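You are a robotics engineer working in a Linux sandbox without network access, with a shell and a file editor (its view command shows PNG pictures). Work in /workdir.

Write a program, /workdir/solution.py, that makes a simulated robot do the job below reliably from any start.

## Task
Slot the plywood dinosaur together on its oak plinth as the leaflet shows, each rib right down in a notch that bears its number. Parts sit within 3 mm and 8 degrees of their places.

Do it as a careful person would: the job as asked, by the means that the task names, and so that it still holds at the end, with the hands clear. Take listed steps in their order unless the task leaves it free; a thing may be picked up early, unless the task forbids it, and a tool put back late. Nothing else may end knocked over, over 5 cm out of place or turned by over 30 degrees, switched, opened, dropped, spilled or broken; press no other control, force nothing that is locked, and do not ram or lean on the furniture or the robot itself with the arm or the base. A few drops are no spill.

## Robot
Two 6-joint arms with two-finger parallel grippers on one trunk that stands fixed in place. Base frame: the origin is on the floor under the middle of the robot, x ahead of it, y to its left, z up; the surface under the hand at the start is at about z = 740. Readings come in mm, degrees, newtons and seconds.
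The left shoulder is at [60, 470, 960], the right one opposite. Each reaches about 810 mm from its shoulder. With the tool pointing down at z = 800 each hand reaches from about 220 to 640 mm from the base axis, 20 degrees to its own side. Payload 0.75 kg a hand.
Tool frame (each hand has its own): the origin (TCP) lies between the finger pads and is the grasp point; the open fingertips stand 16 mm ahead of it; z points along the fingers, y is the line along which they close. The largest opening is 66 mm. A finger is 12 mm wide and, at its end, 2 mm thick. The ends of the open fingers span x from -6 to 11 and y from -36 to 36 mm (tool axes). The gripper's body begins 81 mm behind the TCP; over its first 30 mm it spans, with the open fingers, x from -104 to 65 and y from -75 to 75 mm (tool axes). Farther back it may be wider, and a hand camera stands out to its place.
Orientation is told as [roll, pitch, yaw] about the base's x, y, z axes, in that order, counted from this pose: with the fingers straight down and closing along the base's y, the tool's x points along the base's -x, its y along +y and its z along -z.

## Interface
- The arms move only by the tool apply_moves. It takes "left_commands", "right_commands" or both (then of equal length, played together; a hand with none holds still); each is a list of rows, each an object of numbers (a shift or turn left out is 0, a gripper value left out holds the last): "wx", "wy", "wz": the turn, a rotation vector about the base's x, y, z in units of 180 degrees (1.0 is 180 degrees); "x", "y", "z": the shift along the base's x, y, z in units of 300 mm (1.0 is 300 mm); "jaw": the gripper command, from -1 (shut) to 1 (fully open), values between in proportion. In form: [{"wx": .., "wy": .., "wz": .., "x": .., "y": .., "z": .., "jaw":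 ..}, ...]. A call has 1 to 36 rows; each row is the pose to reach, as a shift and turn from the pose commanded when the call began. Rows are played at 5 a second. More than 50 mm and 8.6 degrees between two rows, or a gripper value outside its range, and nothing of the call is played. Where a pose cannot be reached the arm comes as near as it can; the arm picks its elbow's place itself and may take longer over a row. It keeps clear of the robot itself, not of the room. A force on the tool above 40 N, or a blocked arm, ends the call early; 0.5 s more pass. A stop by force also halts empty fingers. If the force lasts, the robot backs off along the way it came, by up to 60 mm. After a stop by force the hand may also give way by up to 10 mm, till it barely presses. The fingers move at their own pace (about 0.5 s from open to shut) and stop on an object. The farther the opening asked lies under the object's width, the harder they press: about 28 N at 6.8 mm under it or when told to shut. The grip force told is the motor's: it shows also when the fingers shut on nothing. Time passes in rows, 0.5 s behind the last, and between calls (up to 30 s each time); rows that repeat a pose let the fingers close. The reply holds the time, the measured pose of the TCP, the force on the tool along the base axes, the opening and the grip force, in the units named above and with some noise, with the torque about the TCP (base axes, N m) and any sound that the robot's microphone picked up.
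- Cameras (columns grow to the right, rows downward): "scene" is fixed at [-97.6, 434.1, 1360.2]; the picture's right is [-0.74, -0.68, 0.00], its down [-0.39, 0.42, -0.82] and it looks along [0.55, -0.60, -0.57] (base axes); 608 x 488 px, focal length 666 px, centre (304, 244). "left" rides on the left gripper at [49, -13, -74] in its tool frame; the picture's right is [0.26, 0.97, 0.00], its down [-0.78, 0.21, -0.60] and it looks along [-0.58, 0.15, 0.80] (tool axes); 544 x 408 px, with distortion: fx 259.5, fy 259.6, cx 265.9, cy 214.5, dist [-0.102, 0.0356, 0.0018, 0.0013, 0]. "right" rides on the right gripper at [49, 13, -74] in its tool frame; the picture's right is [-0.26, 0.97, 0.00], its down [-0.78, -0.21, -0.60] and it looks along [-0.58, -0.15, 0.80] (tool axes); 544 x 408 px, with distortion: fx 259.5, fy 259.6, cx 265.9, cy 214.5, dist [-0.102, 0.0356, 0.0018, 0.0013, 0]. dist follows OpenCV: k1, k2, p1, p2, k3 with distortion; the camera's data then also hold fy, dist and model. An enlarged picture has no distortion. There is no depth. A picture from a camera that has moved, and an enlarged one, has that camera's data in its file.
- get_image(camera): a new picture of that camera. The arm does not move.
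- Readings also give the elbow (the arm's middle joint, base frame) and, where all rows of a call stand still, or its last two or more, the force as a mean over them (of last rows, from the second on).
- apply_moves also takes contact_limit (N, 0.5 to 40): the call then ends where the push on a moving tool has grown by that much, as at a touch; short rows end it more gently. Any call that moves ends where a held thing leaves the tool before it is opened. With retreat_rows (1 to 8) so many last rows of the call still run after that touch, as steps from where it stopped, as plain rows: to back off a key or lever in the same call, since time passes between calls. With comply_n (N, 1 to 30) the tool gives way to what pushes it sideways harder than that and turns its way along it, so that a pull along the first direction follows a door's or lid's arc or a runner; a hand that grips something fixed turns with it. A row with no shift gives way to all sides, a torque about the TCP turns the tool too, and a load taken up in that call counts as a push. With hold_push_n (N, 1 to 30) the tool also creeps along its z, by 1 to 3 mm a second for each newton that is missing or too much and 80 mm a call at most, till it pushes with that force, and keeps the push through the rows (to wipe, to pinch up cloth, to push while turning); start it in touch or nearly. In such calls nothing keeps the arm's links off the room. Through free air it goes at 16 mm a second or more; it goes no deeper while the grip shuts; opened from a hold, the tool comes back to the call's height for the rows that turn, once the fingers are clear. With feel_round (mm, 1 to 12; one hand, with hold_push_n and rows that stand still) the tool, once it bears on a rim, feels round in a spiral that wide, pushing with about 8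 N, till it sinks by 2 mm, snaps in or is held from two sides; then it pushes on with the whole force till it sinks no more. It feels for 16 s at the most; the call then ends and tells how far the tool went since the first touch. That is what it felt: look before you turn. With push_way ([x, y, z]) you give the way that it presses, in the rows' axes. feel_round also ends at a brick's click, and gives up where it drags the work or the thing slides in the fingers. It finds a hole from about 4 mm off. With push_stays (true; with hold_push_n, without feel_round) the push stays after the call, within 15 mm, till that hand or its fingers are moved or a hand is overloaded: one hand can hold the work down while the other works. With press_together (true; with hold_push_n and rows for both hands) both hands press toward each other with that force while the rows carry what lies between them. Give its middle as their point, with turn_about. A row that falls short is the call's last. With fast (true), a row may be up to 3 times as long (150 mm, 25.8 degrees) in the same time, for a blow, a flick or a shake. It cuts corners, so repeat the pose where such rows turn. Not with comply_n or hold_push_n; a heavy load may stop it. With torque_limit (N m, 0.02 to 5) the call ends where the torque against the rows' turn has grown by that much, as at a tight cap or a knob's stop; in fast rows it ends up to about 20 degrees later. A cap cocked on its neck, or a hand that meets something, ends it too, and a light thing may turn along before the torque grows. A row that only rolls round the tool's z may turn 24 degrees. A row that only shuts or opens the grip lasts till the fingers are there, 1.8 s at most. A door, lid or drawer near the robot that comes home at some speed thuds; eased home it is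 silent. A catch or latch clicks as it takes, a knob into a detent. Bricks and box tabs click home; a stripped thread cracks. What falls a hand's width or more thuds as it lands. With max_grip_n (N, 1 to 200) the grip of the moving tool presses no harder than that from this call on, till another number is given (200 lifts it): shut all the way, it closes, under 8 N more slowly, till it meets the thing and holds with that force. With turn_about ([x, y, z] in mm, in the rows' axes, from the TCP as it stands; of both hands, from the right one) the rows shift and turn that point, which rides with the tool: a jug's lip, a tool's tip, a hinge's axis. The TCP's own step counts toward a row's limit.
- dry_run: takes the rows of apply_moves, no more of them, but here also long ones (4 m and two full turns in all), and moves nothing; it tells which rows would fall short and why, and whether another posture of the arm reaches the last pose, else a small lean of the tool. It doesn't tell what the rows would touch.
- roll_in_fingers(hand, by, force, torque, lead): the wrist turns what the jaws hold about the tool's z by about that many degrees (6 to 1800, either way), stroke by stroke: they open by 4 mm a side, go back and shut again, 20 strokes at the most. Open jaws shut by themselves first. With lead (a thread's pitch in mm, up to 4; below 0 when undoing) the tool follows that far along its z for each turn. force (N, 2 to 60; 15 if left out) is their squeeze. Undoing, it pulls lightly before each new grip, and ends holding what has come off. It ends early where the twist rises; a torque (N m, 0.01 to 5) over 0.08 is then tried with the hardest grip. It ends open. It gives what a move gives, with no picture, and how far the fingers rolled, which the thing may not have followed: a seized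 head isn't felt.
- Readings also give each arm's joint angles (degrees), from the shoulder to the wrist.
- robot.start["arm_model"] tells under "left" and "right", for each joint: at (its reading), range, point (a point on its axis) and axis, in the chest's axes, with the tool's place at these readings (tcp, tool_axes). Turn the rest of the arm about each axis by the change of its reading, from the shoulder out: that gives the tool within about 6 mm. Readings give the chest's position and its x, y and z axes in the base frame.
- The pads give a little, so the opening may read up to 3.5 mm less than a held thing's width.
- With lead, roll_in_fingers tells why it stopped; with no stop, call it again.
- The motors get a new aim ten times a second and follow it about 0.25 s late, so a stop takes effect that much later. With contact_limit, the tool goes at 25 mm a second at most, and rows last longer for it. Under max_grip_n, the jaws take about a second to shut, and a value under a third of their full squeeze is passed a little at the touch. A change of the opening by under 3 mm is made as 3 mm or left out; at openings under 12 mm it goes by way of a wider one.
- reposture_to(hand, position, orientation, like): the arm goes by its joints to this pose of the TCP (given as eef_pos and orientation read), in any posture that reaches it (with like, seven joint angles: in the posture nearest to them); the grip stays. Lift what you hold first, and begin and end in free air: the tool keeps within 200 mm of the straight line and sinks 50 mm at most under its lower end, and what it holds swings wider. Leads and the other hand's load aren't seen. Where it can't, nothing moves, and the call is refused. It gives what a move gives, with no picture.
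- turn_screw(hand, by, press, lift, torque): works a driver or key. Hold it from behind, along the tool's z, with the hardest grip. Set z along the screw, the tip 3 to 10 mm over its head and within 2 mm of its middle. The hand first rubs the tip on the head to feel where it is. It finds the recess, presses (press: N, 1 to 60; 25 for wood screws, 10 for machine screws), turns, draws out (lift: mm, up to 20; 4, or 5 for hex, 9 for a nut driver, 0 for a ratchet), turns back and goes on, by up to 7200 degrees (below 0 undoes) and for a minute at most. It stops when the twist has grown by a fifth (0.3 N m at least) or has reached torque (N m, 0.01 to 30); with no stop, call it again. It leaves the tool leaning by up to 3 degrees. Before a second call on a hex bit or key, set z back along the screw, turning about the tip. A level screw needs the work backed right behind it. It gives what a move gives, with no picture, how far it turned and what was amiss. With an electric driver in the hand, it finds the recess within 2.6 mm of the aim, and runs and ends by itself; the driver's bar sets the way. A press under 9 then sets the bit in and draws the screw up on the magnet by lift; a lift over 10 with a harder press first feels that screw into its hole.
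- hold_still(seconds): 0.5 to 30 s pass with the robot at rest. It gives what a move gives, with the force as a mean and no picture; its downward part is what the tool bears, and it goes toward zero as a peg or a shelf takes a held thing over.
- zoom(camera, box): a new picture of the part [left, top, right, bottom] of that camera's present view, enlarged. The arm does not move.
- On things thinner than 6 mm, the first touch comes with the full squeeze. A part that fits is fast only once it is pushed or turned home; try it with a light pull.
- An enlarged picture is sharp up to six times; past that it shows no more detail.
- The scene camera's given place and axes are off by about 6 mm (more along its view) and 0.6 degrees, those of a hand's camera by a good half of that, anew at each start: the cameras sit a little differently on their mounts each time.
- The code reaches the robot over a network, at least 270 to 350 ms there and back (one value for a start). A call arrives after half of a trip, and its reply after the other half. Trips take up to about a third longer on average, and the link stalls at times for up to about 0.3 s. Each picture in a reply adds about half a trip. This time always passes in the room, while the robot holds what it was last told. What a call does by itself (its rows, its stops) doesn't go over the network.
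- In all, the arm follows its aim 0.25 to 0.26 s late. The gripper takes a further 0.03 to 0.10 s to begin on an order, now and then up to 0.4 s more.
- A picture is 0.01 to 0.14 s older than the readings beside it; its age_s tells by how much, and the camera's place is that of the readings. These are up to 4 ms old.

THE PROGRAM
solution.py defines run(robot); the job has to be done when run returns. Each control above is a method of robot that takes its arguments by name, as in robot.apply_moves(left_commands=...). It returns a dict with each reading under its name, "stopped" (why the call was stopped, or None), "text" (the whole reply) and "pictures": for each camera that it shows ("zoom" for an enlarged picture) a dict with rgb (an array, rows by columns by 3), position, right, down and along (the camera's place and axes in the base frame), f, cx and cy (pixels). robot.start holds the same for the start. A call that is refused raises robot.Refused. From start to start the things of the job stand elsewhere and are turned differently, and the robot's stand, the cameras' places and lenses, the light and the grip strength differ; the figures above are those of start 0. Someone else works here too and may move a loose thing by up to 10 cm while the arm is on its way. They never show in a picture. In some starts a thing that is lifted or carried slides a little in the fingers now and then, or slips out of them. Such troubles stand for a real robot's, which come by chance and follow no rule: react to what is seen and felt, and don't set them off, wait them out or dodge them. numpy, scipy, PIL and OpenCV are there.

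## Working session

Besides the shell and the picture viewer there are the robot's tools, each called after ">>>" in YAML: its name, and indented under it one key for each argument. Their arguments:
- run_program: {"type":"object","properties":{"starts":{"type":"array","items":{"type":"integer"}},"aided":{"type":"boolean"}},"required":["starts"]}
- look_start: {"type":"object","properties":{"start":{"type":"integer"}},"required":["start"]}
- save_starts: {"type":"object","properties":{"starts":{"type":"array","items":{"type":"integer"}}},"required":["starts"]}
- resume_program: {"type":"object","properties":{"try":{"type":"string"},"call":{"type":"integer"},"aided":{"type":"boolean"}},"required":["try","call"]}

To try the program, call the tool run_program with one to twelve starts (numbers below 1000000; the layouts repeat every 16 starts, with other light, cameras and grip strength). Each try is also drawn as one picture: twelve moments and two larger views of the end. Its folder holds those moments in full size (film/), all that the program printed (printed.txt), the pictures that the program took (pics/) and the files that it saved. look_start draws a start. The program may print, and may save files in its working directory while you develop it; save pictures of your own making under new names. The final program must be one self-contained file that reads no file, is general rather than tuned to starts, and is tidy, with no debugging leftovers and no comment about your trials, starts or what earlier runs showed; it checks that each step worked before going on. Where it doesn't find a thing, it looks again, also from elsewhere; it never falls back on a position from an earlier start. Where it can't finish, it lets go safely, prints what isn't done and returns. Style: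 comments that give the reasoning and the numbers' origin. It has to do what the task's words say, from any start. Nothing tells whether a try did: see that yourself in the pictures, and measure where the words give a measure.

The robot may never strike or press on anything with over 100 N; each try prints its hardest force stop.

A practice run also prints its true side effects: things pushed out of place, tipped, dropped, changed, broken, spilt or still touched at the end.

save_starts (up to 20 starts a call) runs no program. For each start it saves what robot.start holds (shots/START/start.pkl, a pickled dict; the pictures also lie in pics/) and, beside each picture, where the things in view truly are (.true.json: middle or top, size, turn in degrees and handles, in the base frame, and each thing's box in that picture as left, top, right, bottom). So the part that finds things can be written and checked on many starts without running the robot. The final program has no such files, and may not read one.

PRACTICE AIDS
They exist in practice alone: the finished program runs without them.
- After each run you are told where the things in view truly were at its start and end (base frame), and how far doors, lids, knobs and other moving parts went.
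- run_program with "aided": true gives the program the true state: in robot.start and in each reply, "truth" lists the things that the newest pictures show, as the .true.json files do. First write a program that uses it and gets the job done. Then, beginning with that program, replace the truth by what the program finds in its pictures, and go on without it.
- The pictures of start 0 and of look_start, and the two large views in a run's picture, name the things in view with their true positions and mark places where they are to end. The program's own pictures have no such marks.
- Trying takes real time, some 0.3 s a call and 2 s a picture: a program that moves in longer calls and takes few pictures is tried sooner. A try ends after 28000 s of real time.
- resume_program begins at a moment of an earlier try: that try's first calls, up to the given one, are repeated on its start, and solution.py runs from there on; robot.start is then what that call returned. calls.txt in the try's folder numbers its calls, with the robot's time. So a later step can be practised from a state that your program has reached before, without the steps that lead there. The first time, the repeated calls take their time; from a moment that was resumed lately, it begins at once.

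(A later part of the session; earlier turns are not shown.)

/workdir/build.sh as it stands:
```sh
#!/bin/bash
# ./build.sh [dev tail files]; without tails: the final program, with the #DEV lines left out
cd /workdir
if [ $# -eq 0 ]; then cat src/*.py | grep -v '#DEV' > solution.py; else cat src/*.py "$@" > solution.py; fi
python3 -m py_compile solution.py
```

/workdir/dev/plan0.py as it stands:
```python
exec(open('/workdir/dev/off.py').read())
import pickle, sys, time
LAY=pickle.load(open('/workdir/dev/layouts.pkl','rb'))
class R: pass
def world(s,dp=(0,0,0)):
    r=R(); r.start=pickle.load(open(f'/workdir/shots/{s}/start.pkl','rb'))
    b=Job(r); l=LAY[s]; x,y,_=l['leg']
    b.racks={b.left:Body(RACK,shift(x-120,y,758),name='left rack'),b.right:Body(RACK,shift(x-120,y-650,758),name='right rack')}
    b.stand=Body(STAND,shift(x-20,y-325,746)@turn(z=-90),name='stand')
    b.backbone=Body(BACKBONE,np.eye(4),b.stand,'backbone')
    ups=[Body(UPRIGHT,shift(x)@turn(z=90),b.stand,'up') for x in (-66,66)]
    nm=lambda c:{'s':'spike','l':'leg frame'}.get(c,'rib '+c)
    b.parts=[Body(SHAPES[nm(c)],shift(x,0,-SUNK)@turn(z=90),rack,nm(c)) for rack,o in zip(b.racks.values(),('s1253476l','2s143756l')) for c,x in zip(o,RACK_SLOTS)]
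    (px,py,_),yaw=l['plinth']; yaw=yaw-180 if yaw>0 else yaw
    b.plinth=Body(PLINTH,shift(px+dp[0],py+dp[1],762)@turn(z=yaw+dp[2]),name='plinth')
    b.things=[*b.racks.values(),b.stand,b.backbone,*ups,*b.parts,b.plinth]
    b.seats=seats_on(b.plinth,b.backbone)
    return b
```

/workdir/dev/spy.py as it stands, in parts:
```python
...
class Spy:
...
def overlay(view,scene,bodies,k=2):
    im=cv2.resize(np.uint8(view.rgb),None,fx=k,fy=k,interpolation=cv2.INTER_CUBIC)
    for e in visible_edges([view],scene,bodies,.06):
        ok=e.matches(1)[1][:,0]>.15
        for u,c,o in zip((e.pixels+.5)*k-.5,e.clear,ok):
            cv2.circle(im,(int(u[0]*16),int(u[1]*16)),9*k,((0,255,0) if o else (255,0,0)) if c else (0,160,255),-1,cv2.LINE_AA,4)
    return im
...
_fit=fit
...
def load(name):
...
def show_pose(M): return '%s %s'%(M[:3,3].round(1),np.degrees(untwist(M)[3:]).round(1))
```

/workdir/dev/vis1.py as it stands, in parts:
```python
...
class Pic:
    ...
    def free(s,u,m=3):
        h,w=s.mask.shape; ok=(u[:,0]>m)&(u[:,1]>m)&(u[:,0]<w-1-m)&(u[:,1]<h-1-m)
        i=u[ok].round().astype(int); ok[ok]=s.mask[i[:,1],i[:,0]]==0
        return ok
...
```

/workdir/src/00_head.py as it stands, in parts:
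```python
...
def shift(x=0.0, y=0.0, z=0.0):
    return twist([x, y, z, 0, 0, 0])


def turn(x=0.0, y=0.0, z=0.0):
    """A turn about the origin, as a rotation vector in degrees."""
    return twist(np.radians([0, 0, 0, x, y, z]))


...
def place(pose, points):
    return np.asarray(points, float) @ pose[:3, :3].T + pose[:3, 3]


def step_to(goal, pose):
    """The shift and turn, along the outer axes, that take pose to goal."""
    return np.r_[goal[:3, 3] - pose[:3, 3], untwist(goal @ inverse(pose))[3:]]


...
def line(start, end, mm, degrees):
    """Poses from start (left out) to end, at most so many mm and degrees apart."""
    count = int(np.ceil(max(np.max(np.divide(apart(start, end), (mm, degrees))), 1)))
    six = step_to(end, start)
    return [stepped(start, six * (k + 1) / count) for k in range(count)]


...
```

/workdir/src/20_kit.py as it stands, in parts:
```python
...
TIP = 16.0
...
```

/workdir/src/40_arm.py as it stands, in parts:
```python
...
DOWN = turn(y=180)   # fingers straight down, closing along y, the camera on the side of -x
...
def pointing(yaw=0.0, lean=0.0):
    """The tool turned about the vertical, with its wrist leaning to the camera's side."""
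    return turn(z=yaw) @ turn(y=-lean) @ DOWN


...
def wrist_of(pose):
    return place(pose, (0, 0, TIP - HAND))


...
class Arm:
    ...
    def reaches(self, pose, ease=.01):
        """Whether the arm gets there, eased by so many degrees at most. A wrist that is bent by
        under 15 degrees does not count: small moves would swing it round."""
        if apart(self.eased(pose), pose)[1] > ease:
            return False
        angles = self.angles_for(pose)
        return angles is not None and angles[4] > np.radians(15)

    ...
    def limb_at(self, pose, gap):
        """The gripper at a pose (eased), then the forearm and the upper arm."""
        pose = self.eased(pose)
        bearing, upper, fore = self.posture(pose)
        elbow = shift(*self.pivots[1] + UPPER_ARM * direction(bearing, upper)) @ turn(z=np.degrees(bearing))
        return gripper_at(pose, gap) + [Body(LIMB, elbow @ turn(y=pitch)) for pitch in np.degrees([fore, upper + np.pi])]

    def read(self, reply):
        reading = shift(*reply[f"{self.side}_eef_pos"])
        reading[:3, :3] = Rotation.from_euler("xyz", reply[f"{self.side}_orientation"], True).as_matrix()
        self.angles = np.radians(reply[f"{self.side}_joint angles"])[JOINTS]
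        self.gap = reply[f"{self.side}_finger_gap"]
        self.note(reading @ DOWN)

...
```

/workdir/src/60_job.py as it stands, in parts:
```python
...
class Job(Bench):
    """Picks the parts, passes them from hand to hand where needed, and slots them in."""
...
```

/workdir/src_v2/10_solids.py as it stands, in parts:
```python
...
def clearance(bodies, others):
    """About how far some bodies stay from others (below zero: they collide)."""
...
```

```bash
cd /workdir; cat > dev/rl.py <<'E'
import pickle,sys,numpy as np
L=pickle.load(open(sys.argv[1]+'/replies.pkl','rb')); a,b=int(sys.argv[2]),int(sys.argv[3]); sides=sys.argv[4:] or ('left','right')
I=lambda v:' '.join('%d'%round(x) for x in v)
for n,k,r in L:
    if a<=n<=b and k!='zoom':
        print(n,*[ '%s [%s] [%s] F[%s] g%s j[%s]'%(s[0].upper(),I(r[s+'_eef_pos']),I(r[s+'_orientation']),I(r[s+'_force']),r[s+'_finger_gap'],I(np.delete(r[s+'_joint angles'],2))) for s in sides],(r.get('stopped') or '')[:60],sep='  ')
E
python3 dev/rl.py runs/035_start105 103 112; python3 dev/rl.py runs/035_start105 122 129;  python3 dev/rl.py runs/035_start108 320 328; python3 - <<'E'
import pickle
s=pickle.load(open('/workdir/shots/0/start.pkl','rb')); print(s['arm_model']['left']['range'])
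E
```

```text
104  L [332 303 1026] [-6 -34 -56] F[5 -2 0] g65.9 j[16 -22 125 31 57 -54]  R [427 -386 983] [-4 0 -11] F[0 0 0] g5.1 j[15 6 98 -4 78 26]  
105  L [331 303 1026] [-6 -34 -56] F[4 -2 0] g65.9 j[16 -22 126 31 57 -54]  R [434 -62 992] [-8 -44 7] F[-4 -7 -1] g5.1 j[61 26 76 -45 63 73]  
106  L [314 82 960] [32 -30 -29] F[1 -2 3] g20.1 j[74 24 86 -44 79 66]  R [434 -61 993] [-8 -44 7] F[-3 -5 0] g5.1 j[61 26 76 -45 63 73]  
107  L [314 82 956] [32 -31 -29] F[1 0 2] g20.1 j[74 24 87 -44 79 67]  R [434 -61 993] [-8 -44 7] F[-3 -4 0] g5.1 j[61 26 76 -45 63 73]  
109  L [314 82 956] [32 -31 -29] F[1 1 1] g20.1 j[74 24 87 -44 79 67]  R [434 -61 993] [-8 -44 7] F[-2 -4 -1] g5.1 j[61 26 76 -45 63 73]  
110  L [313 75 961] [30 -34 -28] F[1 -1 1] g20.1 j[75 24 87 -46 78 70]  R [434 -60 993] [-8 -44 7] F[-3 -2 0] g5.1 j[61 26 76 -45 63 73]  
111  L [348 18 948] [31 -63 -28] F[-2 6 1] g20.1 j[77 35 84 -72 74 101]  R [434 -60 993] [-8 -44 7] F[-1 -3 0] g5.1 j[61 27 76 -45 63 73]  
112  L [339 29 935] [32 -55 -29] F[2 -7 -2] g20.1 j[77 34 85 -66 74 94]  R [434 -60 993] [-8 -44 7] F[-2 -2 -1] g5.1 j[61 27 76 -45 63 73]  
123  L [350 224 1026] [-8 -50 -86] F[-1 0 2] g66.0 j[17 -3 114 54 69 -94]  R [433 -59 995] [-6 -43 5] F[0 1 -4] g5.1 j[61 27 75 -44 64 73]  
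124  L [327 100 1094] [4 12 -50] F[-6 9 -7] g19.8 j[55 35 31 -3 125 4]  R [433 -59 997] [-6 -43 5] F[0 2 -2] g5.1 j[61 26 75 -44 64 73]  
125  L [328 100 1087] [4 12 -50] F[4 -6 4] g19.8 j[55 35 33 -4 124 4]  R [433 -59 998] [-6 -43 5] F[1 2 -1] g5.1 j[61 26 75 -44 64 73]  
126  L [340 34 1020] [17 -34 -26] F[0 -1 4] g19.8 j[70 23 74 -38 75 58]  R [433 -59 999] [-6 -44 5] F[0 2 -2] g5.1 j[61 26 75 -44 64 73]  
128  L [340 34 1019] [18 -34 -26] F[1 -1 1] g19.8 j[70 23 74 -38 75 58]  R [434 -59 999] [-6 -44 5] F[1 2 -2] g5.1 j[61 26 75 -44 64 73]  
129  L [340 34 1018] [18 -34 -26] F[1 -1 2] g19.8 j[70 23 74 -38 75 58]  R [434 -59 1000] [-6 -44 5] F[1 3 -1] g5.1 j[61 26 75 -44 64 73]  
320  L [322 296 997] [60 20 -74] F[0 0 -2] g65.5 j[68 -6 131 -65 78 11]  R [391 -194 997] [1 4 22] F[-6 -6 -2] g5.5 j[39 17 80 2 87 17]  
322  L [322 296 997] [60 20 -74] F[1 -1 -1] g65.5 j[68 -6 131 -65 78 11]  R [391 -193 1003] [1 4 22] F[-4 -2 -3] g5.5 j[39 17 78 2 88 17]  
323  L [312 91 997] [27 62 -89] F[-2 10 -1] g65.5 j[73 48 48 -53 126 -48]  R [392 -192 1003] [1 4 22] F[-2 0 -2] g5.5 j[39 17 78 2 88 17]  
326  L [311 90 998] [27 62 -89] F[-1 3 -1] g65.5 j[73 48 48 -53 126 -48]  R [392 -192 1004] [1 4 22] F[-1 -1 -1] g5.5 j[39 17 78 2 88 17]  
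[[-175.0, 175.0], [-104.0, 70.0], [0.0, 0.0], [2.0, 178.0], [-175.0, 175.0], [-105.0, 126.0], [-175.0, 175.0]]
```

```bash
cd /workdir; python3 dev/rl.py runs/035_start108 278 290; cat > dev/an15.py <<'E'
exec(open('/workdir/dev/plan0.py').read())
b=world(0); L,R=b.arms
def seg(a0,a1,b0,b1):
    t=np.linspace(0,1,40)[:,None]; A=a0+(a1-a0)*t; B=b0+(b1-b0)*t
    return np.linalg.norm(A[:,None]-B[None],axis=2).min()
rows=[]
for d in sorted(glob.glob('/workdir/runs/03[35]_start*')):
    for n,k,r in pickle.load(open(d+'/replies.pkl','rb')):
        if k!='apply_moves': continue
        P={}
        for a in (L,R):
            p=shift(*r[a.side+'_eef_pos']); p[:3,:3]=Rotation.from_euler('xyz',r[a.side+'_orientation'],True).as_matrix(); p=p@DOWN
            P[a]=[a.pivots[1],np.array(r[a.side+'_elbow']),wrist_of(p),place(p,(0,0,-80)),place(p,(0,0,TIP))]
        if np.linalg.norm(P[L][3]-P[R][3])>520: continue
        D=np.array([[seg(P[L][i],P[L][i+1],P[R][j],P[R][j+1]) for j in range(4)] for i in range(4)])
        rows.append((d[-12:],n,np.minimum(D,D.T)))
N=['upper','fore','body','fingers']
for i in range(4):
    for j in range(i,4):
        rows.sort(key=lambda r:r[2][i,j]); seen={}; out=[]
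        for d,n,D in rows:
            key=(d,n//25)
            if key not in seen: seen[key]=1; out.append('%s@%d:%.0f'%(d.split('start')[1],n,D[i,j]))
            if len(out)>11: break
        print(N[i],N[j],*out)
E
python3 dev/an15.py
```

```text
278  L [320 -132 973] [-51 -39 -35] F[0 1 0] g65.5 j[56 37 70 65 40 -39]  R [417 -495 845] [-1 -38 93] F[1 -1 -4] g5.5 j[-22 24 110 37 68 -136]  
279  L [326 289 1017] [-34 -2 -37] F[5 -3 1] g65.5 j[15 -1 107 32 88 -28]  R [417 -496 846] [-1 -38 93] F[3 0 -2] g5.5 j[-22 23 110 37 68 -136]  
280  L [325 290 1017] [-34 -2 -37] F[4 -1 0] g65.5 j[15 -1 107 32 88 -28]  R [400 -213 983] [-1 2 22] F[-5 -4 -2] g5.5 j[37 16 84 -1 83 16]  
282  L [304 -42 992] [9 -14 -15] F[-3 8 -3] g65.5 j[70 53 19 -17 106 52]  R [400 -213 984] [-1 2 22] F[-4 -3 -1] g5.5 j[37 16 84 -1 83 16]  
285  L [304 -41 1002] [9 -15 -16] F[-1 2 0] g65.5 j[70 55 13 -18 110 49]  R [401 -212 984] [-1 2 22] F[-3 -2 -1] g5.5 j[37 16 84 -1 83 16]  
288  L [304 -87 997] [34 -30 -49] F[-1 6 0] g65.5 j[80 60 15 -44 97 31]  R [401 -212 984] [-1 2 22] F[-2 -3 0] g5.5 j[37 16 84 -1 83 16]  
upper upper 2@139:512 8@269:524 8@202:524 8@232:524 8@189:524 8@275:524 8@174:526 110@141:540 14@152:550 14@149:552 105@111:563 111@167:563
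upper fore 2@139:234 8@254:240 8@241:240 8@204:240 8@275:241 8@197:241 8@174:243 110@141:277 14@151:284 14@149:285 110@150:290 111@167:297
upper body 8@202:140 8@269:140 8@232:140 8@199:141 8@275:141 8@174:142 2@139:151 2@504:209 2@498:214 109@112:248 110@141:250 106@136:259
upper fingers 8@186:99 8@209:99 8@237:99 8@250:100 8@276:100 8@174:101 2@503:115 2@498:127 2@138:130 109@117:174 104@122:221 8@149:222
fore fore 105@126:115 105@106:138 108@216:155 105@154:168 108@282:212 13@3:216 2@141:224 104@3:231 8@226:231 8@254:231 8@213:232 8@187:232
fore body 105@126:90 8@256:118 8@241:118 8@205:119 8@196:119 8@275:120 8@174:120 2@139:122 108@216:133 105@106:135 105@154:152 11@340:184
fore fingers 8@184:49 8@251:51 8@205:51 8@249:51 8@276:52 8@174:55 2@138:83 2@504:102 105@126:102 2@498:109 11@348:117 111@553:133
body body 105@161:89 105@126:90 108@216:121 11@61:125 107@66:126 111@67:126 14@61:127 2@63:128 104@73:128 4@66:131 100@66:131 110@65:132
body fingers 105@162:78 105@67:81 9@100:83 9@99:86 14@62:87 110@65:90 108@66:90 107@313:91 106@185:91 12@62:92 100@66:92 111@67:93
fingers fingers 108@193:12 108@202:12 10@384:19 8@69:21 11@62:21 107@66:22 2@63:22 111@64:22 10@61:26 10@374:26 106@64:26 106@187:27
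```

```bash
cd /workdir; cat > dev/t14.py <<'E'
FROM='/workdir/runs/035_start105/s1.pkl'
def run(robot):
    global SPY
    SPY=robot=Spy(robot)
    r=robot.start; print(list(r.keys()))
    def rows(arm,goal,n):
        P=line(arm.reading,goal,1e9,1e9) if n==1 else line(arm.reading,goal,40,7)
        return [dict(zip(("x","y","z","wx","wy","wz"),map(float,step_to(p,arm.reading)/np.repeat([300,np.pi],3)))) for p in P]
    b=load(FROM); L,R=b.left,b.right
    for a in (L,R): a.read(robot.start)
    print(show_pose(L.reading),show_pose(R.reading))
    goal=shift(330,-61,960)@pointing(0,60)
    for n in (1,0):
        t=_tm.time(); r=robot.dry_run(left_commands=rows(L,goal,n)); print({k:v for k,v in r.items() if k!='truth'},_tm.time()-t)
    r=robot.apply_moves(left_commands=rows(L,goal,0)); print(r['text'][:900]); print([k for k in r])
    r=robot.apply_moves(left_commands=[{'y':.1},{'y':.2},{'y':.3},{'y':.4}]); print(r['text'][:500])
E
./build.sh dev/spy.py dev/t14.py
```

```text
(no output)
```

>>> resume_program:
  try: "035_start105"
  call: 105

```text
start 105: the program ran to its end; ended at 281 s after 4 calls; force stops 0; side effects: wd legs1 is still touched; picture: runs/036_start105/film.png
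truly, at the start (base frame, mm): oak plinth middle [464.0, -330.0, 751.0], turned 76.0 degrees; leg frame middle [635.0, 55.0, 796.0], turned 0.0 degrees; leg frame middle [635.0, -595.0, 796.0], turned 0.0 degrees; dinosaur backbone middle [615.0, -279.0, 785.0], turned -90.0 degrees; size one rib middle [425.0, 55.0, 778.0], turned 0.0 degrees; size two rib middle [395.0, -595.0, 783.0], turned 0.0 degrees; size three rib middle [515.0, 55.0, 787.0], turned 0.0 degrees; size four rib middle [485.0, -595.0, 792.0], turned 0.0 degrees; size five rib middle [485.0, 55.0, 796.0], turned 0.0 degrees; size six rib middle [605.0, -595.0, 801.0], turned 0.0 degrees; size seven rib middle [575.0, 55.0, 805.0], turned 0.0 degrees; size seven rib middle [545.0, -595.0, 805.0], turned 0.0 degrees; size six rib middle [605.0, 55.0, 801.0], turned 0.0 degrees; size five rib middle [575.0, -595.0, 796.0], turned 0.0 degrees; size four rib middle [545.0, 55.0, 792.0], turned 0.0 degrees; size three rib middle [515.0, -595.0, 787.0], turned 0.0 degrees
truly, at the end (base frame, mm): oak plinth middle [464.0, -330.0, 751.0], turned 76.0 degrees; leg frame middle [480.0, -266.0, 800.0], turned 76.0 degrees; leg frame middle [446.0, -65.0, 941.0], turned 90.0 degrees; dinosaur backbone middle [615.0, -279.0, 785.0], turned -90.0 degrees; size one rib middle [425.0, 55.0, 778.0], turned 0.0 degrees; size three rib middle [515.0, 55.0, 787.0], turned 0.0 degrees; size four rib middle [485.0, -595.0, 792.0], turned 0.0 degrees; size five rib middle [485.0, 55.0, 796.0], turned 0.0 degrees; size six rib middle [605.0, -595.0, 801.0], turned 0.0 degrees; size seven rib middle [575.0, 55.0, 805.0], turned 0.0 degrees; size seven rib middle [545.0, -595.0, 805.0], turned 0.0 degrees; size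 six rib middle [605.0, 55.0, 801.0], turned 0.0 degrees; size five rib middle [575.0, -595.0, 796.0], turned 0.0 degrees; size four rib middle [545.0, 55.0, 792.0], turned 0.0 degrees; size three rib middle [515.0, -595.0, 787.0], turned 0.0 degrees; size two rib middle [455.0, 55.0, 783.0], turned 0.0 degrees
 [0.0, -15.0, 0.0] degrees about the base axes)', 'pictures': {}} 0.46575379371643066
{'stopped': None, 'text': 'left hand would fall short: row 9, 10 (row 9: the arm would meet the other arm; short by 31.0 mm and 5.0 degrees; no clear posture reaches the last pose from here; it does with the tool turned by [0.0, -15.0, 0.0] degrees about the base axes)', 'left hand would fall short': 'row 9, 10 (row 9: the arm would meet the other arm; short by 31.0 mm and 5.0 degrees; no clear posture reaches the last pose from here; it does with the tool turned by [0.0, -15.0, 0.0] degrees about the base axes)', 'pictures': {}} 0.4659922122955322
t: 278.9
left_eef_pos: [327.6, 7.0, 968.3]
left_orientation: [4.4, -54.9, -14.3]
left_force: [-0.9, 6.9, -0.7]
left_ft_torque: [-0.11, 0.07, -0.11]
left_finger_gap: 65.9
left_gripper_force: 0.1
left_joint angles: [76.4, 24.3, 0.0, 90.5, -62.8, 58.3, 96.6]
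left_elbow: [102.0, 297.1, 1208.9]
left hand out of reach, approached as far as the arm can: row 9 (row 9: the arm would meet the other arm; short by 31.0 mm and 5.0 degrees)
right_eef_pos: [434.3, -61.1, 992.8]
right_orientation: [-7.7, -43.9, 7.1]
right_force: [-3.5, -5.5, -1.0]
right_ft_torque: [-0.04, 0.09, -0.08]
right_finger_gap: 5.1
right_gripper_force: 32.7
right_joint angles: [60.7, 26.5, 0.0, 76.4, -45.0, 63.2, 72.7]
right_elbow: [151.2, -307.2, 1201.9]
left joints allow a turn about the tool's z of: [0.0, -70.0]
chest position: [0.0, 0.1, 959.9]
chest axes: [[1.0, 0.0, 0.0], [0.0, 1.0, 0.0], [0.0, 0.0, 1.0]]
['stopped', 'text', 't', 'left_eef_pos', 'left_orientation', 'left_force', 'left_ft_torque', 'left_finger_gap', 'left_gripper_force', 'left_joint angles', 'left_elbow', 'left hand out of reach, approached as far as the arm can', 'right_eef_pos', 'right_orientation', 'right_force', 'right_ft_torque', 'right_finger_gap', 'right_gripper_force', 'right_joint angles', 'right_elbow', "left joints allow a turn about the tool's z of", 'chest position', 'chest axes', 'pictures']
t: 280.6
left_eef_pos: [327.0, 121.5, 963.8]
left_orientation: [5.7, -54.7, -15.2]
left_force: [2.2, -5.5, -1.0]
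left_ft_torque: [0.04, -0.04, 0.15]
left_finger_gap: 65.9
left_gripper_force: 0.0
left_joint angles: [72.1, 7.0, 0.0, 117.9, -70.1, 51.3, 105.4]
left_elbow: [89.2, 379.1, 1250.9]
right_eef_pos: [434.3, -60.8, 993.0]
right_orientation: [-7.6, -43.9, 7.1]
right_force: [-2.2, -5.6, 0.1]
right_ft_torque: [-0.07, 0.08, -0.05]
right_finger_gap: 5.1
right_gripper_force: 33.0
right_joint angl
```

```bash
cd /workdir; cat > dev/t14.py <<'E'
import re
def run(robot):
    b=Job(robot); L,R=b.arms; rng=np.random.default_rng(1); out=[]
    def row(arm,p): return dict(zip(("x","y","z","wx","wy","wz"),map(float,step_to(p,arm.reading)/np.repeat([300,np.pi],3))))
    t=_tm.time()
    while len(out)<400:
        c=np.array([rng.uniform(330,480),rng.uniform(-200,120),rng.uniform(900,1050)])
        pr=shift(*c)@pointing(rng.uniform(-30,130),rng.uniform(0,75))@turn(z=rng.uniform(-20,20))
        pl=shift(*c+rng.normal(size=3)*rng.choice([15,40,90]))@pointing(rng.uniform(-130,30),rng.uniform(0,80))@turn(z=rng.uniform(-20,20))
        l0=shift(330,300,1050)@pointing(-60,30)
        P=[shift(y=k*12)@pl for k in range(20,-1,-1)]
        if not (R.reaches(pr) and all(L.reaches(p) for p in P[::5])): continue
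        lr=[row(L,l0),row(L,l0)]+[row(L,p) for p in P]; rr=[row(R,R.reading)]+[row(R,pr)]*(len(P)+1)
        r=robot.dry_run(left_commands=lr,right_commands=rr)
        out.append((pr,P,r['text']))
    _pk.dump(out,open('dry.pkl','wb')); print(_tm.time()-t)
    print(collections.Counter(re.sub(r'[-\d.,]+ ?','',o[2])[:110] for o in out).most_common(8))
E
./build.sh dev/spy.py dev/t14.py
```

```text
(no output)
```

>>> run_program:
  starts: [0]
  aided: true

```text
start 0: the program ran to its end; ended at 150 s after 400 calls; force stops 0; side effects: none; picture: runs/037_start0/film.png
truly, at the start (base frame, mm): oak plinth middle [410.0, -139.0, 751.0], turned 90.0 degrees; leg frame middle [535.0, 155.0, 796.0], turned 0.0 degrees; leg frame middle [535.0, -495.0, 796.0], turned 0.0 degrees; dinosaur backbone middle [515.0, -179.0, 785.0], turned -90.0 degrees; size one rib middle [325.0, 155.0, 778.0], turned 0.0 degrees; size two rib middle [295.0, -495.0, 783.0], turned 0.0 degrees; size three rib middle [415.0, 155.0, 787.0], turned 0.0 degrees; size four rib middle [385.0, -495.0, 792.0], turned 0.0 degrees; size five rib middle [385.0, 155.0, 796.0], turned 0.0 degrees; size six rib middle [505.0, -495.0, 801.0], turned 0.0 degrees; size seven rib middle [475.0, 155.0, 805.0], turned 0.0 degrees; size seven rib middle [445.0, -495.0, 805.0], turned 0.0 degrees; size six rib middle [505.0, 155.0, 801.0], turned 0.0 degrees; size five rib middle [475.0, -495.0, 796.0], turned 0.0 degrees; size four rib middle [445.0, 155.0, 792.0], turned 0.0 degrees; size three rib middle [415.0, -495.0, 787.0], turned 0.0 degrees
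truly, at the end (base frame, mm): oak plinth middle [410.0, -139.0, 751.0], turned 90.0 degrees; leg frame middle [535.0, 155.0, 796.0], turned 0.0 degrees; leg frame middle [535.0, -495.0, 796.0], turned 0.0 degrees; dinosaur backbone middle [515.0, -179.0, 785.0], turned -90.0 degrees; size one rib middle [325.0, 155.0, 778.0], turned 0.0 degrees; size two rib middle [295.0, -495.0, 783.0], turned 0.0 degrees; size three rib middle [415.0, 155.0, 787.0], turned 0.0 degrees; size four rib middle [385.0, -495.0, 792.0], turned 0.0 degrees; size five rib middle [385.0, 155.0, 796.0], turned 0.0 degrees; size six rib middle [505.0, -495.0, 801.0], turned 0.0 degrees; size seven rib middle [475.0, 155.0, 805.0], turned 0.0 degrees; size seven rib middle [445.0, -495.0, 805.0], turned 0.0 degrees; size six rib middle [505.0, 155.0, 801.0], turned 0.0 degrees; size five rib middle [475.0, -495.0, 796.0], turned 0.0 degrees; size four rib middle [445.0, 155.0, 792.0], turned 0.0 degrees; size three rib middle [415.0, -495.0, 787.0], turned 0.0 degrees
160.18971729278564
[('every row is in reach', 279), ('left hand would fall short: row (row : the arm would meet the other arm; short by mm and degrees; another post', 75), ('left hand would fall short: row (row : the arm would meet the other arm; short by mm and degrees; no clear pos', 27), ("left hand would fall short: row (row : the arm can't take that pose from this posture; short by mm and degrees", 13), ("right hand would fall short: row (row : the arm can't take that pose from this posture; short by mm and degree", 4), ('left hand would fall short: row (row : joint at its end (is at the shoulder); short by mm and degrees; another', 2)]
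```

```bash
cd /workdir; cat > dev/an16.py <<'E'
exec(open('/workdir/dev/plan0.py').read())
import re
b=world(0); L,R=b.arms
D=pickle.load(open('/workdir/runs/037_start0/dry.pkl','rb'))
def meas(pl,pr):
    a,c=L.limb_at(pl,66),R.limb_at(pr,66)
    f=lambda x,y:min(clearance(x,y),clearance(y,x))
    return [f(a[:-2],c[:-2]),min(f(a[:-2],c[-2:]),f(a[-2:],c[:-2])),f(a[-2:],c[-2:])]
hit=[];free=[]
for pr,P,t in D:
    m=re.search(r'left hand would fall short.*?\(row (\d+): the arm would meet',t)
    if m:
        k=int(m[1])-3
        if k>0: hit.append(meas(P[k],pr))
    elif 'every row' in t: free.append(meas(P[-1],pr))
hit=np.array(hit);free=np.array(free)
print(len(hit),len(free)); print(hit[np.argsort(-np.minimum(hit[:,0],hit[:,1]))][:25].round().T); print(np.percentile(free,[0,5,25,50],axis=0).round())
print([t for _,_,t in D if "can't" in t][:3])
E
python3 dev/an16.py
```

```text
102 279
[[-10. -10. -12. -13. -13. -13. -13. -13. -13. -14. -15. -15. -15. -15. -15. -15. -16. -16. -16. -17. -17. -17. -18. -19. -20.]
 [ 34.  14.  28.  23.  27.  27.  24.  31.  23.  32.  20.  33.  26. -13.  20.  18.   8.  27.  -7.  29.   0.  26.  13.  27.   8.]
 [ 97.  54. 116.  65.  46.  69.  79.  67.  36.  42. 180. 109.  39.   9.  38. 103.  50.  63. 126.  48. 101.  89.  27.  84.  43.]]
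[[-31. -16.  -7.]
 [-23.   8.  63.]
 [-15.  35. 107.]
 [ -7.  57. 153.]]
["left hand would fall short: row 3, 4 (row 3: the arm can't take that pose from this posture; short by 108.0 mm and 43.0 degrees; another posture of the arm reaches the last pose)", "left hand would fall short: row 23 (row 23: the arm would meet the other arm; short by 4.0 mm and 0.0 degrees; no clear posture reaches the last pose from here; it does with the tool turned by [-7.0, 9.0, -28.0] degrees about the base axes)\nright hand would fall short: row 2 (row 2: the arm can't take that pose from this posture; short by 18.0 mm and 16.0 degrees; another posture of the arm reaches the last pose)", "right hand would fall short: row 2, 3, 4, 5, 6, 7, 8, 9, 10, 11, 12, 13, 14, 15, 16, 17, 18, 19, 20, 21, 22, 23 (row 2: the arm can't take that pose from this posture; short by 29.0 mm and 15.0 degrees; another posture of the arm reaches the last pose)"]
```

```bash
cd /workdir; python3 - <<'E'
import pickle,glob,collections,re
C=collections.Counter()
for d in sorted(glob.glob('runs/03[35]_start*')):
    o=[]
    for n,k,r in pickle.load(open(d+'/replies.pkl','rb')):
        for key in r:
            C[key]+=1
            if 'reach' in key: o.append('%d %s %s'%(n,key[0],re.sub(r'the arm |degrees|short by |row \d+: ','',r[key])[:60]))
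    if o: print(d[5:],len(o),o[:4])
print([(k,v) for k,v in C.items() if v<12000])
E
```

```text
033_start8 89 ['174 r row 13 (would meet the other arm; 11.0 mm and 0.0 )', '176 r row 2 (would meet the other arm; 32.0 mm and 1.0 )', '177 r row 2 (would meet the other arm; 19.0 mm and 1.0 )', '178 r row 5 (would meet the other arm; 5.0 mm and 0.0 )']
035_start105 38 ['106 l row 14 (would meet the other arm; 11.0 mm and 5.0 )', '107 l row 2 (would meet the other arm; 14.0 mm and 6.0 )', '109 l row 2 (would meet the other arm; 17.0 mm and 8.0 )', '110 l row 5 (would meet the other arm; 18.0 mm and 8.0 )']
035_start108 13 ['216 l row 17 (would meet the other arm; 3.0 mm and 3.0 )', '282 l row 14 (is stretched; 18.0 mm and 4.0 )', '285 l row 1 (is stretched; 12.0 mm and 1.0 )', '288 l row 9 (is stretched; 8.0 mm and 5.0 )']
[('t', 10972), ('left_eef_pos', 10972), ('left_orientation', 10972), ('left_force', 10972), ('left_mean force', 3253), ('left_ft_torque', 10972), ('left_finger_gap', 10972), ('left_gripper_force', 10972), ('left_joint angles', 10972), ('left_elbow', 10972), ('right_eef_pos', 10972), ('right_orientation', 10972), ('right_force', 10972), ('right_mean force', 3253), ('right_ft_torque', 10972), ('right_finger_gap', 10972), ('right_gripper_force', 10972), ('right_joint angles', 10972), ('right_elbow', 10972), ("left joints allow a turn about the tool's z of", 2530), ('chest position', 10972), ('chest axes', 10972), ('0.93 times; it has an f, cx and cy of its own', 965), ('truth', 3081), ("right joints allow a turn about the tool's z of", 8438), ('1.86 times; it has an f, cx and cy of its own', 24), ('2.11 times; it has an f, cx and cy of its own', 15), ('1.63 times; it has an f, cx and cy of its own', 20), ('1.98 times; it has an f, cx and cy of its own', 17),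 ('1.38 times; it has an f, cx and cy of its own', 10), ('1.73 times; it has an f, cx and cy of its own', 20), ('1.94 times; it has an f, cx and cy of its own', 21), ('1.64 times; it has an f, cx and cy of its own', 12), ('2.66 times; it has an f, cx and cy of its own', 3), ('1.41 times; it has an f, cx and cy of its own', 2), ('1.75 times; it has an f, cx and cy of its own', 8), ('1.04 times; it has an f, cx and cy of its own', 3), ('1.24 times; it has an f, cx and cy of its own', 8), ('0.94 times; it has an f, cx and cy of its own', 4), ('1.05 times; it has an f, cx and cy of its own', 4), ('2.72 times; it has an f, cx and cy of its own', 3), ('2.08 times; it has an f, cx and cy of its own', 11), ('3.18 times; it has an f, cx and cy of its own', 3), ('1.66 times; it has an f, cx and cy of its own', 22), ('1.95 times; it has an f, cx and cy of its own', 16), ('2.19 times; it has an f, cx and cy of its own', 9), ('1.65 times; it has an f, cx and cy of its own', 13), ('2.91 times; it has an f, cx and cy of its own', 3), ('1.56 times; it has an f, cx and cy of its own', 39), ('1.85 times; it has an f, cx and cy of its own', 27), ('2.28 times; it has an f, cx and cy of its own', 4), ('1.80 times; it has an f, cx and cy of its own', 18), ('2.77 times; it has an f, cx and cy of its own', 5), ('1.60 times; it has an f, cx and cy of its own', 17), ('1.93 times; it has an f, cx and cy of its own', 15), ('1.82 times; it has an f, cx and cy of its own', 19), ('2.43 times; it has an f, cx and cy of its own', 8), ('1.58 times; it has an f, cx and cy of its own', 31), ('1.61 times; it has an f, cx and cy of its own', 23), ('2.29 times; it has an f, cx and cy of its own', 2), ('2.04 times; it has an f, cx and cy of its own', 12), ('2.15 times; it has an f, cx and cy of its own', 9), ('1.62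 times; it has an f, cx and cy of its own', 31), ('2.06 times; it has an f, cx and cy of its own', 19), ('1.69 times; it has an f, cx and cy of its own', 21), ('1.57 times; it has an f, cx and cy of its own', 33), ('1.96 times; it has an f, cx and cy of its own', 24), ('1.92 times; it has an f, cx and cy of its own', 23), ('2.56 times; it has an f, cx and cy of its own', 5), ('2.78 times; it has an f, cx and cy of its own', 7), ('2.14 times; it has an f, cx and cy of its own', 9), ('4.36 times; it has an f, cx and cy of its own', 1), ('1.90 times; it has an f, cx and cy of its own', 25), ('2.50 times; it has an f, cx and cy of its own', 8), ('1.91 times; it has an f, cx and cy of its own', 29), ('3.88 times; it has an f, cx and cy of its own', 3), ('1.67 times; it has an f, cx and cy of its own', 21), ('2.09 times; it has an f, cx and cy of its own', 20), ('2.38 times; it has an f, cx and cy of its own', 6), ('1.78 times; it has an f, cx and cy of its own', 14), ('3.66 times; it has an f, cx and cy of its own', 3), ('1.59 times; it has an f, cx and cy of its own', 25), ('1.68 times; it has an f, cx and cy of its own', 22), ('3.03 times; it has an f, cx and cy of its own', 1), ('2.00 times; it has an f, cx and cy of its own', 16), ('1.87 times; it has an f, cx and cy of its own', 29), ('2.05 times; it has an f, cx and cy of its own', 16), ('2.48 times; it has an f, cx and cy of its own', 4), ('5.10 times; it has an f, cx and cy of its own', 2), ('1.26 times; it has an f, cx and cy of its own', 7), ('2.61 times; it has an f, cx and cy of its own', 11), ('4.97 times; it has an f, cx and cy of its own', 1), ('1.32 times; it has an f, cx and cy of its own', 3), ('2.20 times; it has an f, cx and cy of its own', 9), ('1.40 times; it has an f, cx and cy of its own', 2), ('1.08 times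; it has an f, cx and cy of its own', 9), ('0.97 times; it has an f, cx and cy of its own', 4), ('2.87 times; it has an f, cx and cy of its own', 1), ('3.33 times; it has an f, cx and cy of its own', 3), ('1.81 times; it has an f, cx and cy of its own', 19), ('2.23 times; it has an f, cx and cy of its own', 10), ('2.92 times; it has an f, cx and cy of its own', 2), ('1.54 times; it has an f, cx and cy of its own', 35), ('2.35 times; it has an f, cx and cy of its own', 8), ('3.37 times; it has an f, cx and cy of its own', 6), ('1.55 times; it has an f, cx and cy of its own', 45), ('2.53 times; it has an f, cx and cy of its own', 5), ('1.53 times; it has an f, cx and cy of its own', 35), ('2.36 times; it has an f, cx and cy of its own', 2), ('2.01 times; it has an f, cx and cy of its own', 16), ('1.88 times; it has an f, cx and cy of its own', 18), ('2.55 times; it has an f, cx and cy of its own', 4), ('4.32 times; it has an f, cx and cy of its own', 1), ('2.51 times; it has an f, cx and cy of its own', 6), ('2.02 times; it has an f, cx and cy of its own', 13), ('3.52 times; it has an f, cx and cy of its own', 1), ('1.84 times; it has an f, cx and cy of its own', 31), ('3.08 times; it has an f, cx and cy of its own', 2), ('1.89 times; it has an f, cx and cy of its own', 15), ('1.74 times; it has an f, cx and cy of its own', 7), ('2.94 times; it has an f, cx and cy of its own', 4), ('1.97 times; it has an f, cx and cy of its own', 25), ('2.74 times; it has an f, cx and cy of its own', 3), ('2.03 times; it has an f, cx and cy of its own', 13), ('2.12 times; it has an f, cx and cy of its own', 15), ('4.65 times; it has an f, cx and cy of its own', 1), ('2.60 times; it has an f, cx and cy of its own', 4), ('4.59 times; it has an f, cx and cy of its own', 1), ('1.79 times; it has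 an f, cx and cy of its own', 20), ('2.07 times; it has an f, cx and cy of its own', 12), ('1.35 times; it has an f, cx and cy of its own', 7), ('1.36 times; it has an f, cx and cy of its own', 6), ('1.07 times; it has an f, cx and cy of its own', 4), ('1.11 times; it has an f, cx and cy of its own', 2), ('1.09 times; it has an f, cx and cy of its own', 1), ('2.80 times; it has an f, cx and cy of its own', 3), ('2.10 times; it has an f, cx and cy of its own', 13), ('3.24 times; it has an f, cx and cy of its own', 1), ('1.83 times; it has an f, cx and cy of its own', 21), ('2.17 times; it has an f, cx and cy of its own', 8), ('2.86 times; it has an f, cx and cy of its own', 4), ('1.52 times; it has an f, cx and cy of its own', 32), ('2.67 times; it has an f, cx and cy of its own', 2), ('2.22 times; it has an f, cx and cy of its own', 12), ('3.60 times; it has an f, cx and cy of its own', 1), ('3.19 times; it has an f, cx and cy of its own', 2), ('2.88 times; it has an f, cx and cy of its own', 3), ('2.42 times; it has an f, cx and cy of its own', 8), ('2.45 times; it has an f, cx and cy of its own', 6), ('3.15 times; it has an f, cx and cy of its own', 1), ('1.99 times; it has an f, cx and cy of its own', 13), ('2.64 times; it has an f, cx and cy of its own', 1), ('2.13 times; it has an f, cx and cy of its own', 9), ('3.31 times; it has an f, cx and cy of its own', 4), ('2.59 times; it has an f, cx and cy of its own', 5), ('stops so far', 2287), ('stopped in row 5 (left hand)', 4), ('stopped in row 6 (left hand)', 3), ('1.47 times; it has an f, cx and cy of its own', 23), ('2.30 times; it has an f, cx and cy of its own', 9), ('1.34 times; it has an f, cx and cy of its own', 5), ('3.27 times; it has an f, cx and cy of its own', 2), ('1.31 times; it has an f, cx and cy of its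 own', 2), ('1.70 times; it has an f, cx and cy of its own', 10), ('1.02 times; it has an f, cx and cy of its own', 15), ('1.12 times; it has an f, cx and cy of its own', 2), ('3.26 times; it has an f, cx and cy of its own', 3), ('1.51 times; it has an f, cx and cy of its own', 26), ('2.71 times; it has an f, cx and cy of its own', 2), ('2.58 times; it has an f, cx and cy of its own', 4), ('1.50 times; it has an f, cx and cy of its own', 38), ('2.25 times; it has an f, cx and cy of its own', 4), ('4.83 times; it has an f, cx and cy of its own', 1), ('4.70 times; it has an f, cx and cy of its own', 1), ('2.81 times; it has an f, cx and cy of its own', 4), ('4.86 times; it has an f, cx and cy of its own', 1), ('2.47 times; it has an f, cx and cy of its own', 8), ('4.03 times; it has an f, cx and cy of its own', 3), ('1.76 times; it has an f, cx and cy of its own', 6), ('3.56 times; it has an f, cx and cy of its own', 1), ('2.99 times; it has an f, cx and cy of its own', 2), ('2.95 times; it has an f, cx and cy of its own', 2), ('1.48 times; it has an f, cx and cy of its own', 12), ('5.19 times; it has an f, cx and cy of its own', 2), ('1.23 times; it has an f, cx and cy of its own', 13), ('5.17 times; it has an f, cx and cy of its own', 1), ('1.37 times; it has an f, cx and cy of its own', 10), ('0.99 times; it has an f, cx and cy of its own', 2), ('0.95 times; it has an f, cx and cy of its own', 6), ('2.21 times; it has an f, cx and cy of its own', 10), ('2.84 times; it has an f, cx and cy of its own', 3), ('1.49 times; it has an f, cx and cy of its own', 26), ('2.73 times; it has an f, cx and cy of its own', 5), ('1.45 times; it has an f, cx and cy of its own', 6), ('2.82 times; it has an f, cx and cy of its own', 3), ('2.44 times; it has an f, cx and cy of its own', 4),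 ('2.37 times; it has an f, cx and cy of its own', 8), ('2.57 times; it has an f, cx and cy of its own', 8), ('3.87 times; it has an f, cx and cy of its own', 3), ('2.52 times; it has an f, cx and cy of its own', 8), ('3.04 times; it has an f, cx and cy of its own', 2), ('1.03 times; it has an f, cx and cy of its own', 9), ('1.29 times; it has an f, cx and cy of its own', 3), ('stopped in row 1 (right hand)', 1), ('3.22 times; it has an f, cx and cy of its own', 2), ('2.24 times; it has an f, cx and cy of its own', 6), ('2.68 times; it has an f, cx and cy of its own', 6), ('1.46 times; it has an f, cx and cy of its own', 8), ('1.77 times; it has an f, cx and cy of its own', 6), ('2.32 times; it has an f, cx and cy of its own', 3), ('4.69 times; it has an f, cx and cy of its own', 1), ('2.49 times; it has an f, cx and cy of its own', 3), ('4.49 times; it has an f, cx and cy of its own', 1), ('4.16 times; it has an f, cx and cy of its own', 1), ('3.12 times; it has an f, cx and cy of its own', 3), ('1.44 times; it has an f, cx and cy of its own', 8), ('5.46 times; it has an f, cx and cy of its own', 1), ('5.56 times; it has an f, cx and cy of its own', 1), ('1.21 times; it has an f, cx and cy of its own', 3), ('1.00 times; it has an f, cx and cy of its own', 7), ('2.70 times; it has an f, cx and cy of its own', 6), ('stopped in row 1 (left hand)', 1), ('2.26 times; it has an f, cx and cy of its own', 4), ('2.33 times; it has an f, cx and cy of its own', 2), ('2.98 times; it has an f, cx and cy of its own', 3), ('3.30 times; it has an f, cx and cy of its own', 2), ('2.89 times; it has an f, cx and cy of its own', 3), ('4.34 times; it has an f, cx and cy of its own', 1), ('3.82 times; it has an f, cx and cy of its own', 1), ('2.16 times; it has an f, cx and cy of its own', 7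), ('1.01 times; it has an f, cx and cy of its own', 4), ('2.76 times; it has an f, cx and cy of its own', 2), ('2.62 times; it has an f, cx and cy of its own', 6), ('2.54 times; it has an f, cx and cy of its own', 7), ('3.05 times; it has an f, cx and cy of its own', 1), ('2.39 times; it has an f, cx and cy of its own', 5), ('3.01 times; it has an f, cx and cy of its own', 1), ('2.79 times; it has an f, cx and cy of its own', 1), ('3.95 times; it has an f, cx and cy of its own', 2), ('1.22 times; it has an f, cx and cy of its own', 6), ('3.75 times; it has an f, cx and cy of its own', 1), ('3.20 times; it has an f, cx and cy of its own', 3), ('2.69 times; it has an f, cx and cy of its own', 6), ('1.72 times; it has an f, cx and cy of its own', 9), ('2.34 times; it has an f, cx and cy of its own', 4), ('2.65 times; it has an f, cx and cy of its own', 3), ('4.31 times; it has an f, cx and cy of its own', 1), ('3.79 times; it has an f, cx and cy of its own', 1), ('3.50 times; it has an f, cx and cy of its own', 2), ('5.12 times; it has an f, cx and cy of its own', 2), ('1.39 times; it has an f, cx and cy of its own', 11), ('1.27 times; it has an f, cx and cy of its own', 5), ('1.18 times; it has an f, cx and cy of its own', 4), ('right hand out of reach, approached as far as the arm can', 89), ('3.09 times; it has an f, cx and cy of its own', 2), ('3.39 times; it has an f, cx and cy of its own', 2), ('3.38 times; it has an f, cx and cy of its own', 2), ('3.34 times; it has an f, cx and cy of its own', 1), ('stopped in row 4 (left hand)', 2), ('1.43 times; it has an f, cx and cy of its own', 3), ('1.42 times; it has an f, cx and cy of its own', 2), ('1.71 times; it has an f, cx and cy of its own', 11), ('1.28 times; it has an f, cx and cy of its own', 3), ('1.19 times; it has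 an f, cx and cy of its own', 3), ('3.14 times; it has an f, cx and cy of its own', 3), ('4.63 times; it has an f, cx and cy of its own', 1), ('4.39 times; it has an f, cx and cy of its own', 2), ('2.31 times; it has an f, cx and cy of its own', 4), ('4.05 times; it has an f, cx and cy of its own', 2), ('2.90 times; it has an f, cx and cy of its own', 4), ('2.93 times; it has an f, cx and cy of its own', 3), ('2.75 times; it has an f, cx and cy of its own', 2), ('5.50 times; it has an f, cx and cy of its own', 1), ('5.59 times; it has an f, cx and cy of its own', 1), ('2.27 times; it has an f, cx and cy of its own', 4), ('2.40 times; it has an f, cx and cy of its own', 3), ('3.13 times; it has an f, cx and cy of its own', 1), ('3.48 times; it has an f, cx and cy of its own', 1), ('2.41 times; it has an f, cx and cy of its own', 4), ('1.33 times; it has an f, cx and cy of its own', 3), ('3.23 times; it has an f, cx and cy of its own', 2), ('2.97 times; it has an f, cx and cy of its own', 1), ('3.02 times; it has an f, cx and cy of its own', 2), ('2.18 times; it has an f, cx and cy of its own', 5), ('1.06 times; it has an f, cx and cy of its own', 5), ('3.16 times; it has an f, cx and cy of its own', 1), ('4.20 times; it has an f, cx and cy of its own', 1), ('5.07 times; it has an f, cx and cy of its own', 1), ('1.30 times; it has an f, cx and cy of its own', 4), ('3.90 times; it has an f, cx and cy of its own', 2), ('4.95 times; it has an f, cx and cy of its own', 1), ('3.76 times; it has an f, cx and cy of its own', 1), ('5.16 times; it has an f, cx and cy of its own', 1), ('5.22 times; it has an f, cx and cy of its own', 1), ('left hand out of reach, approached as far as the arm can', 51), ('3.72 times; it has an f, cx and cy of its own', 1), ('the right wrist leant on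 something, up to 4 N', 1), ('3.10 times; it has an f, cx and cy of its own', 1), ('4.33 times; it has an f, cx and cy of its own', 1), ('3.91 times; it has an f, cx and cy of its own', 2), ('2.83 times; it has an f, cx and cy of its own', 3), ('3.17 times; it has an f, cx and cy of its own', 2), ('3.96 times; it has an f, cx and cy of its own', 2), ('3.74 times; it has an f, cx and cy of its own', 1), ('2.63 times; it has an f, cx and cy of its own', 1), ('3.78 times; it has an f, cx and cy of its own', 1), ('3.70 times; it has an f, cx and cy of its own', 1), ('4.41 times; it has an f, cx and cy of its own', 1), ('3.55 times; it has an f, cx and cy of its own', 1), ('5.43 times; it has an f, cx and cy of its own', 1), ('5.48 times; it has an f, cx and cy of its own', 3), ('4.61 times; it has an f, cx and cy of its own', 1), ('3.51 times; it has an f, cx and cy of its own', 1), ('3.29 times; it has an f, cx and cy of its own', 2), ('2.46 times; it has an f, cx and cy of its own', 2), ('3.21 times; it has an f, cx and cy of its own', 1), ('2.96 times; it has an f, cx and cy of its own', 1), ('1.25 times; it has an f, cx and cy of its own', 1)]
```

```bash
cd /workdir; python3 - <<'E'
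import pickle,glob
for d in sorted(glob.glob('runs/03[35]_start*')):
    for n,k,r in pickle.load(open(d+'/replies.pkl','rb')):
        for key in r:
            if 'leant' in key: print(d,n,key,r[key],r['right_eef_pos'],r['right_orientation'],r['left_eef_pos'])
E
cat > dev/an17.py <<'E'
exec(open('/workdir/dev/off.py').read())
import sys
ims=[]
for f in sys.argv[1:]:
    views,scene,bodies,free,search=load(f); _fit(views,scene,bodies,free,search)
    ims.append(cv2.resize(overlay(views[0],scene,bodies,2),(640,480),interpolation=cv2.INTER_AREA))
cv2.imwrite('/tmp/o.jpg',np.hstack(ims)[...,::-1])
E
grep -B3 'trouble at 129' runs/035_start111/log.txt | head -2;  grep -B3 'trouble at 118' runs/035_start101/log.txt | head -2
```

```text
runs/035_start105 140 the right wrist leant on something, up to 4 N  [433.7, -59.4, 1002.8] [-5.1, -43.7, 4.5] [293.0, 106.5, 1070.8]
  fit87@129 check_model | plinth d=[-0.8 -0.3 -0. ] [ 0.  -0.  -0.1] sup 0.87/143
  weakest 0.22
  fit83@118 check_model | plinth d=[ 0.1 -0.1  0. ] [ 0.  -0.   0.1] sup 0.82/188
  weakest 0.36
```

```bash
cd /workdir; python3 dev/an17.py runs/035_start111/fits/087_check_model.pkl runs/035_start102/fits/083_inspect.pkl
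```

```text
(no output)
```

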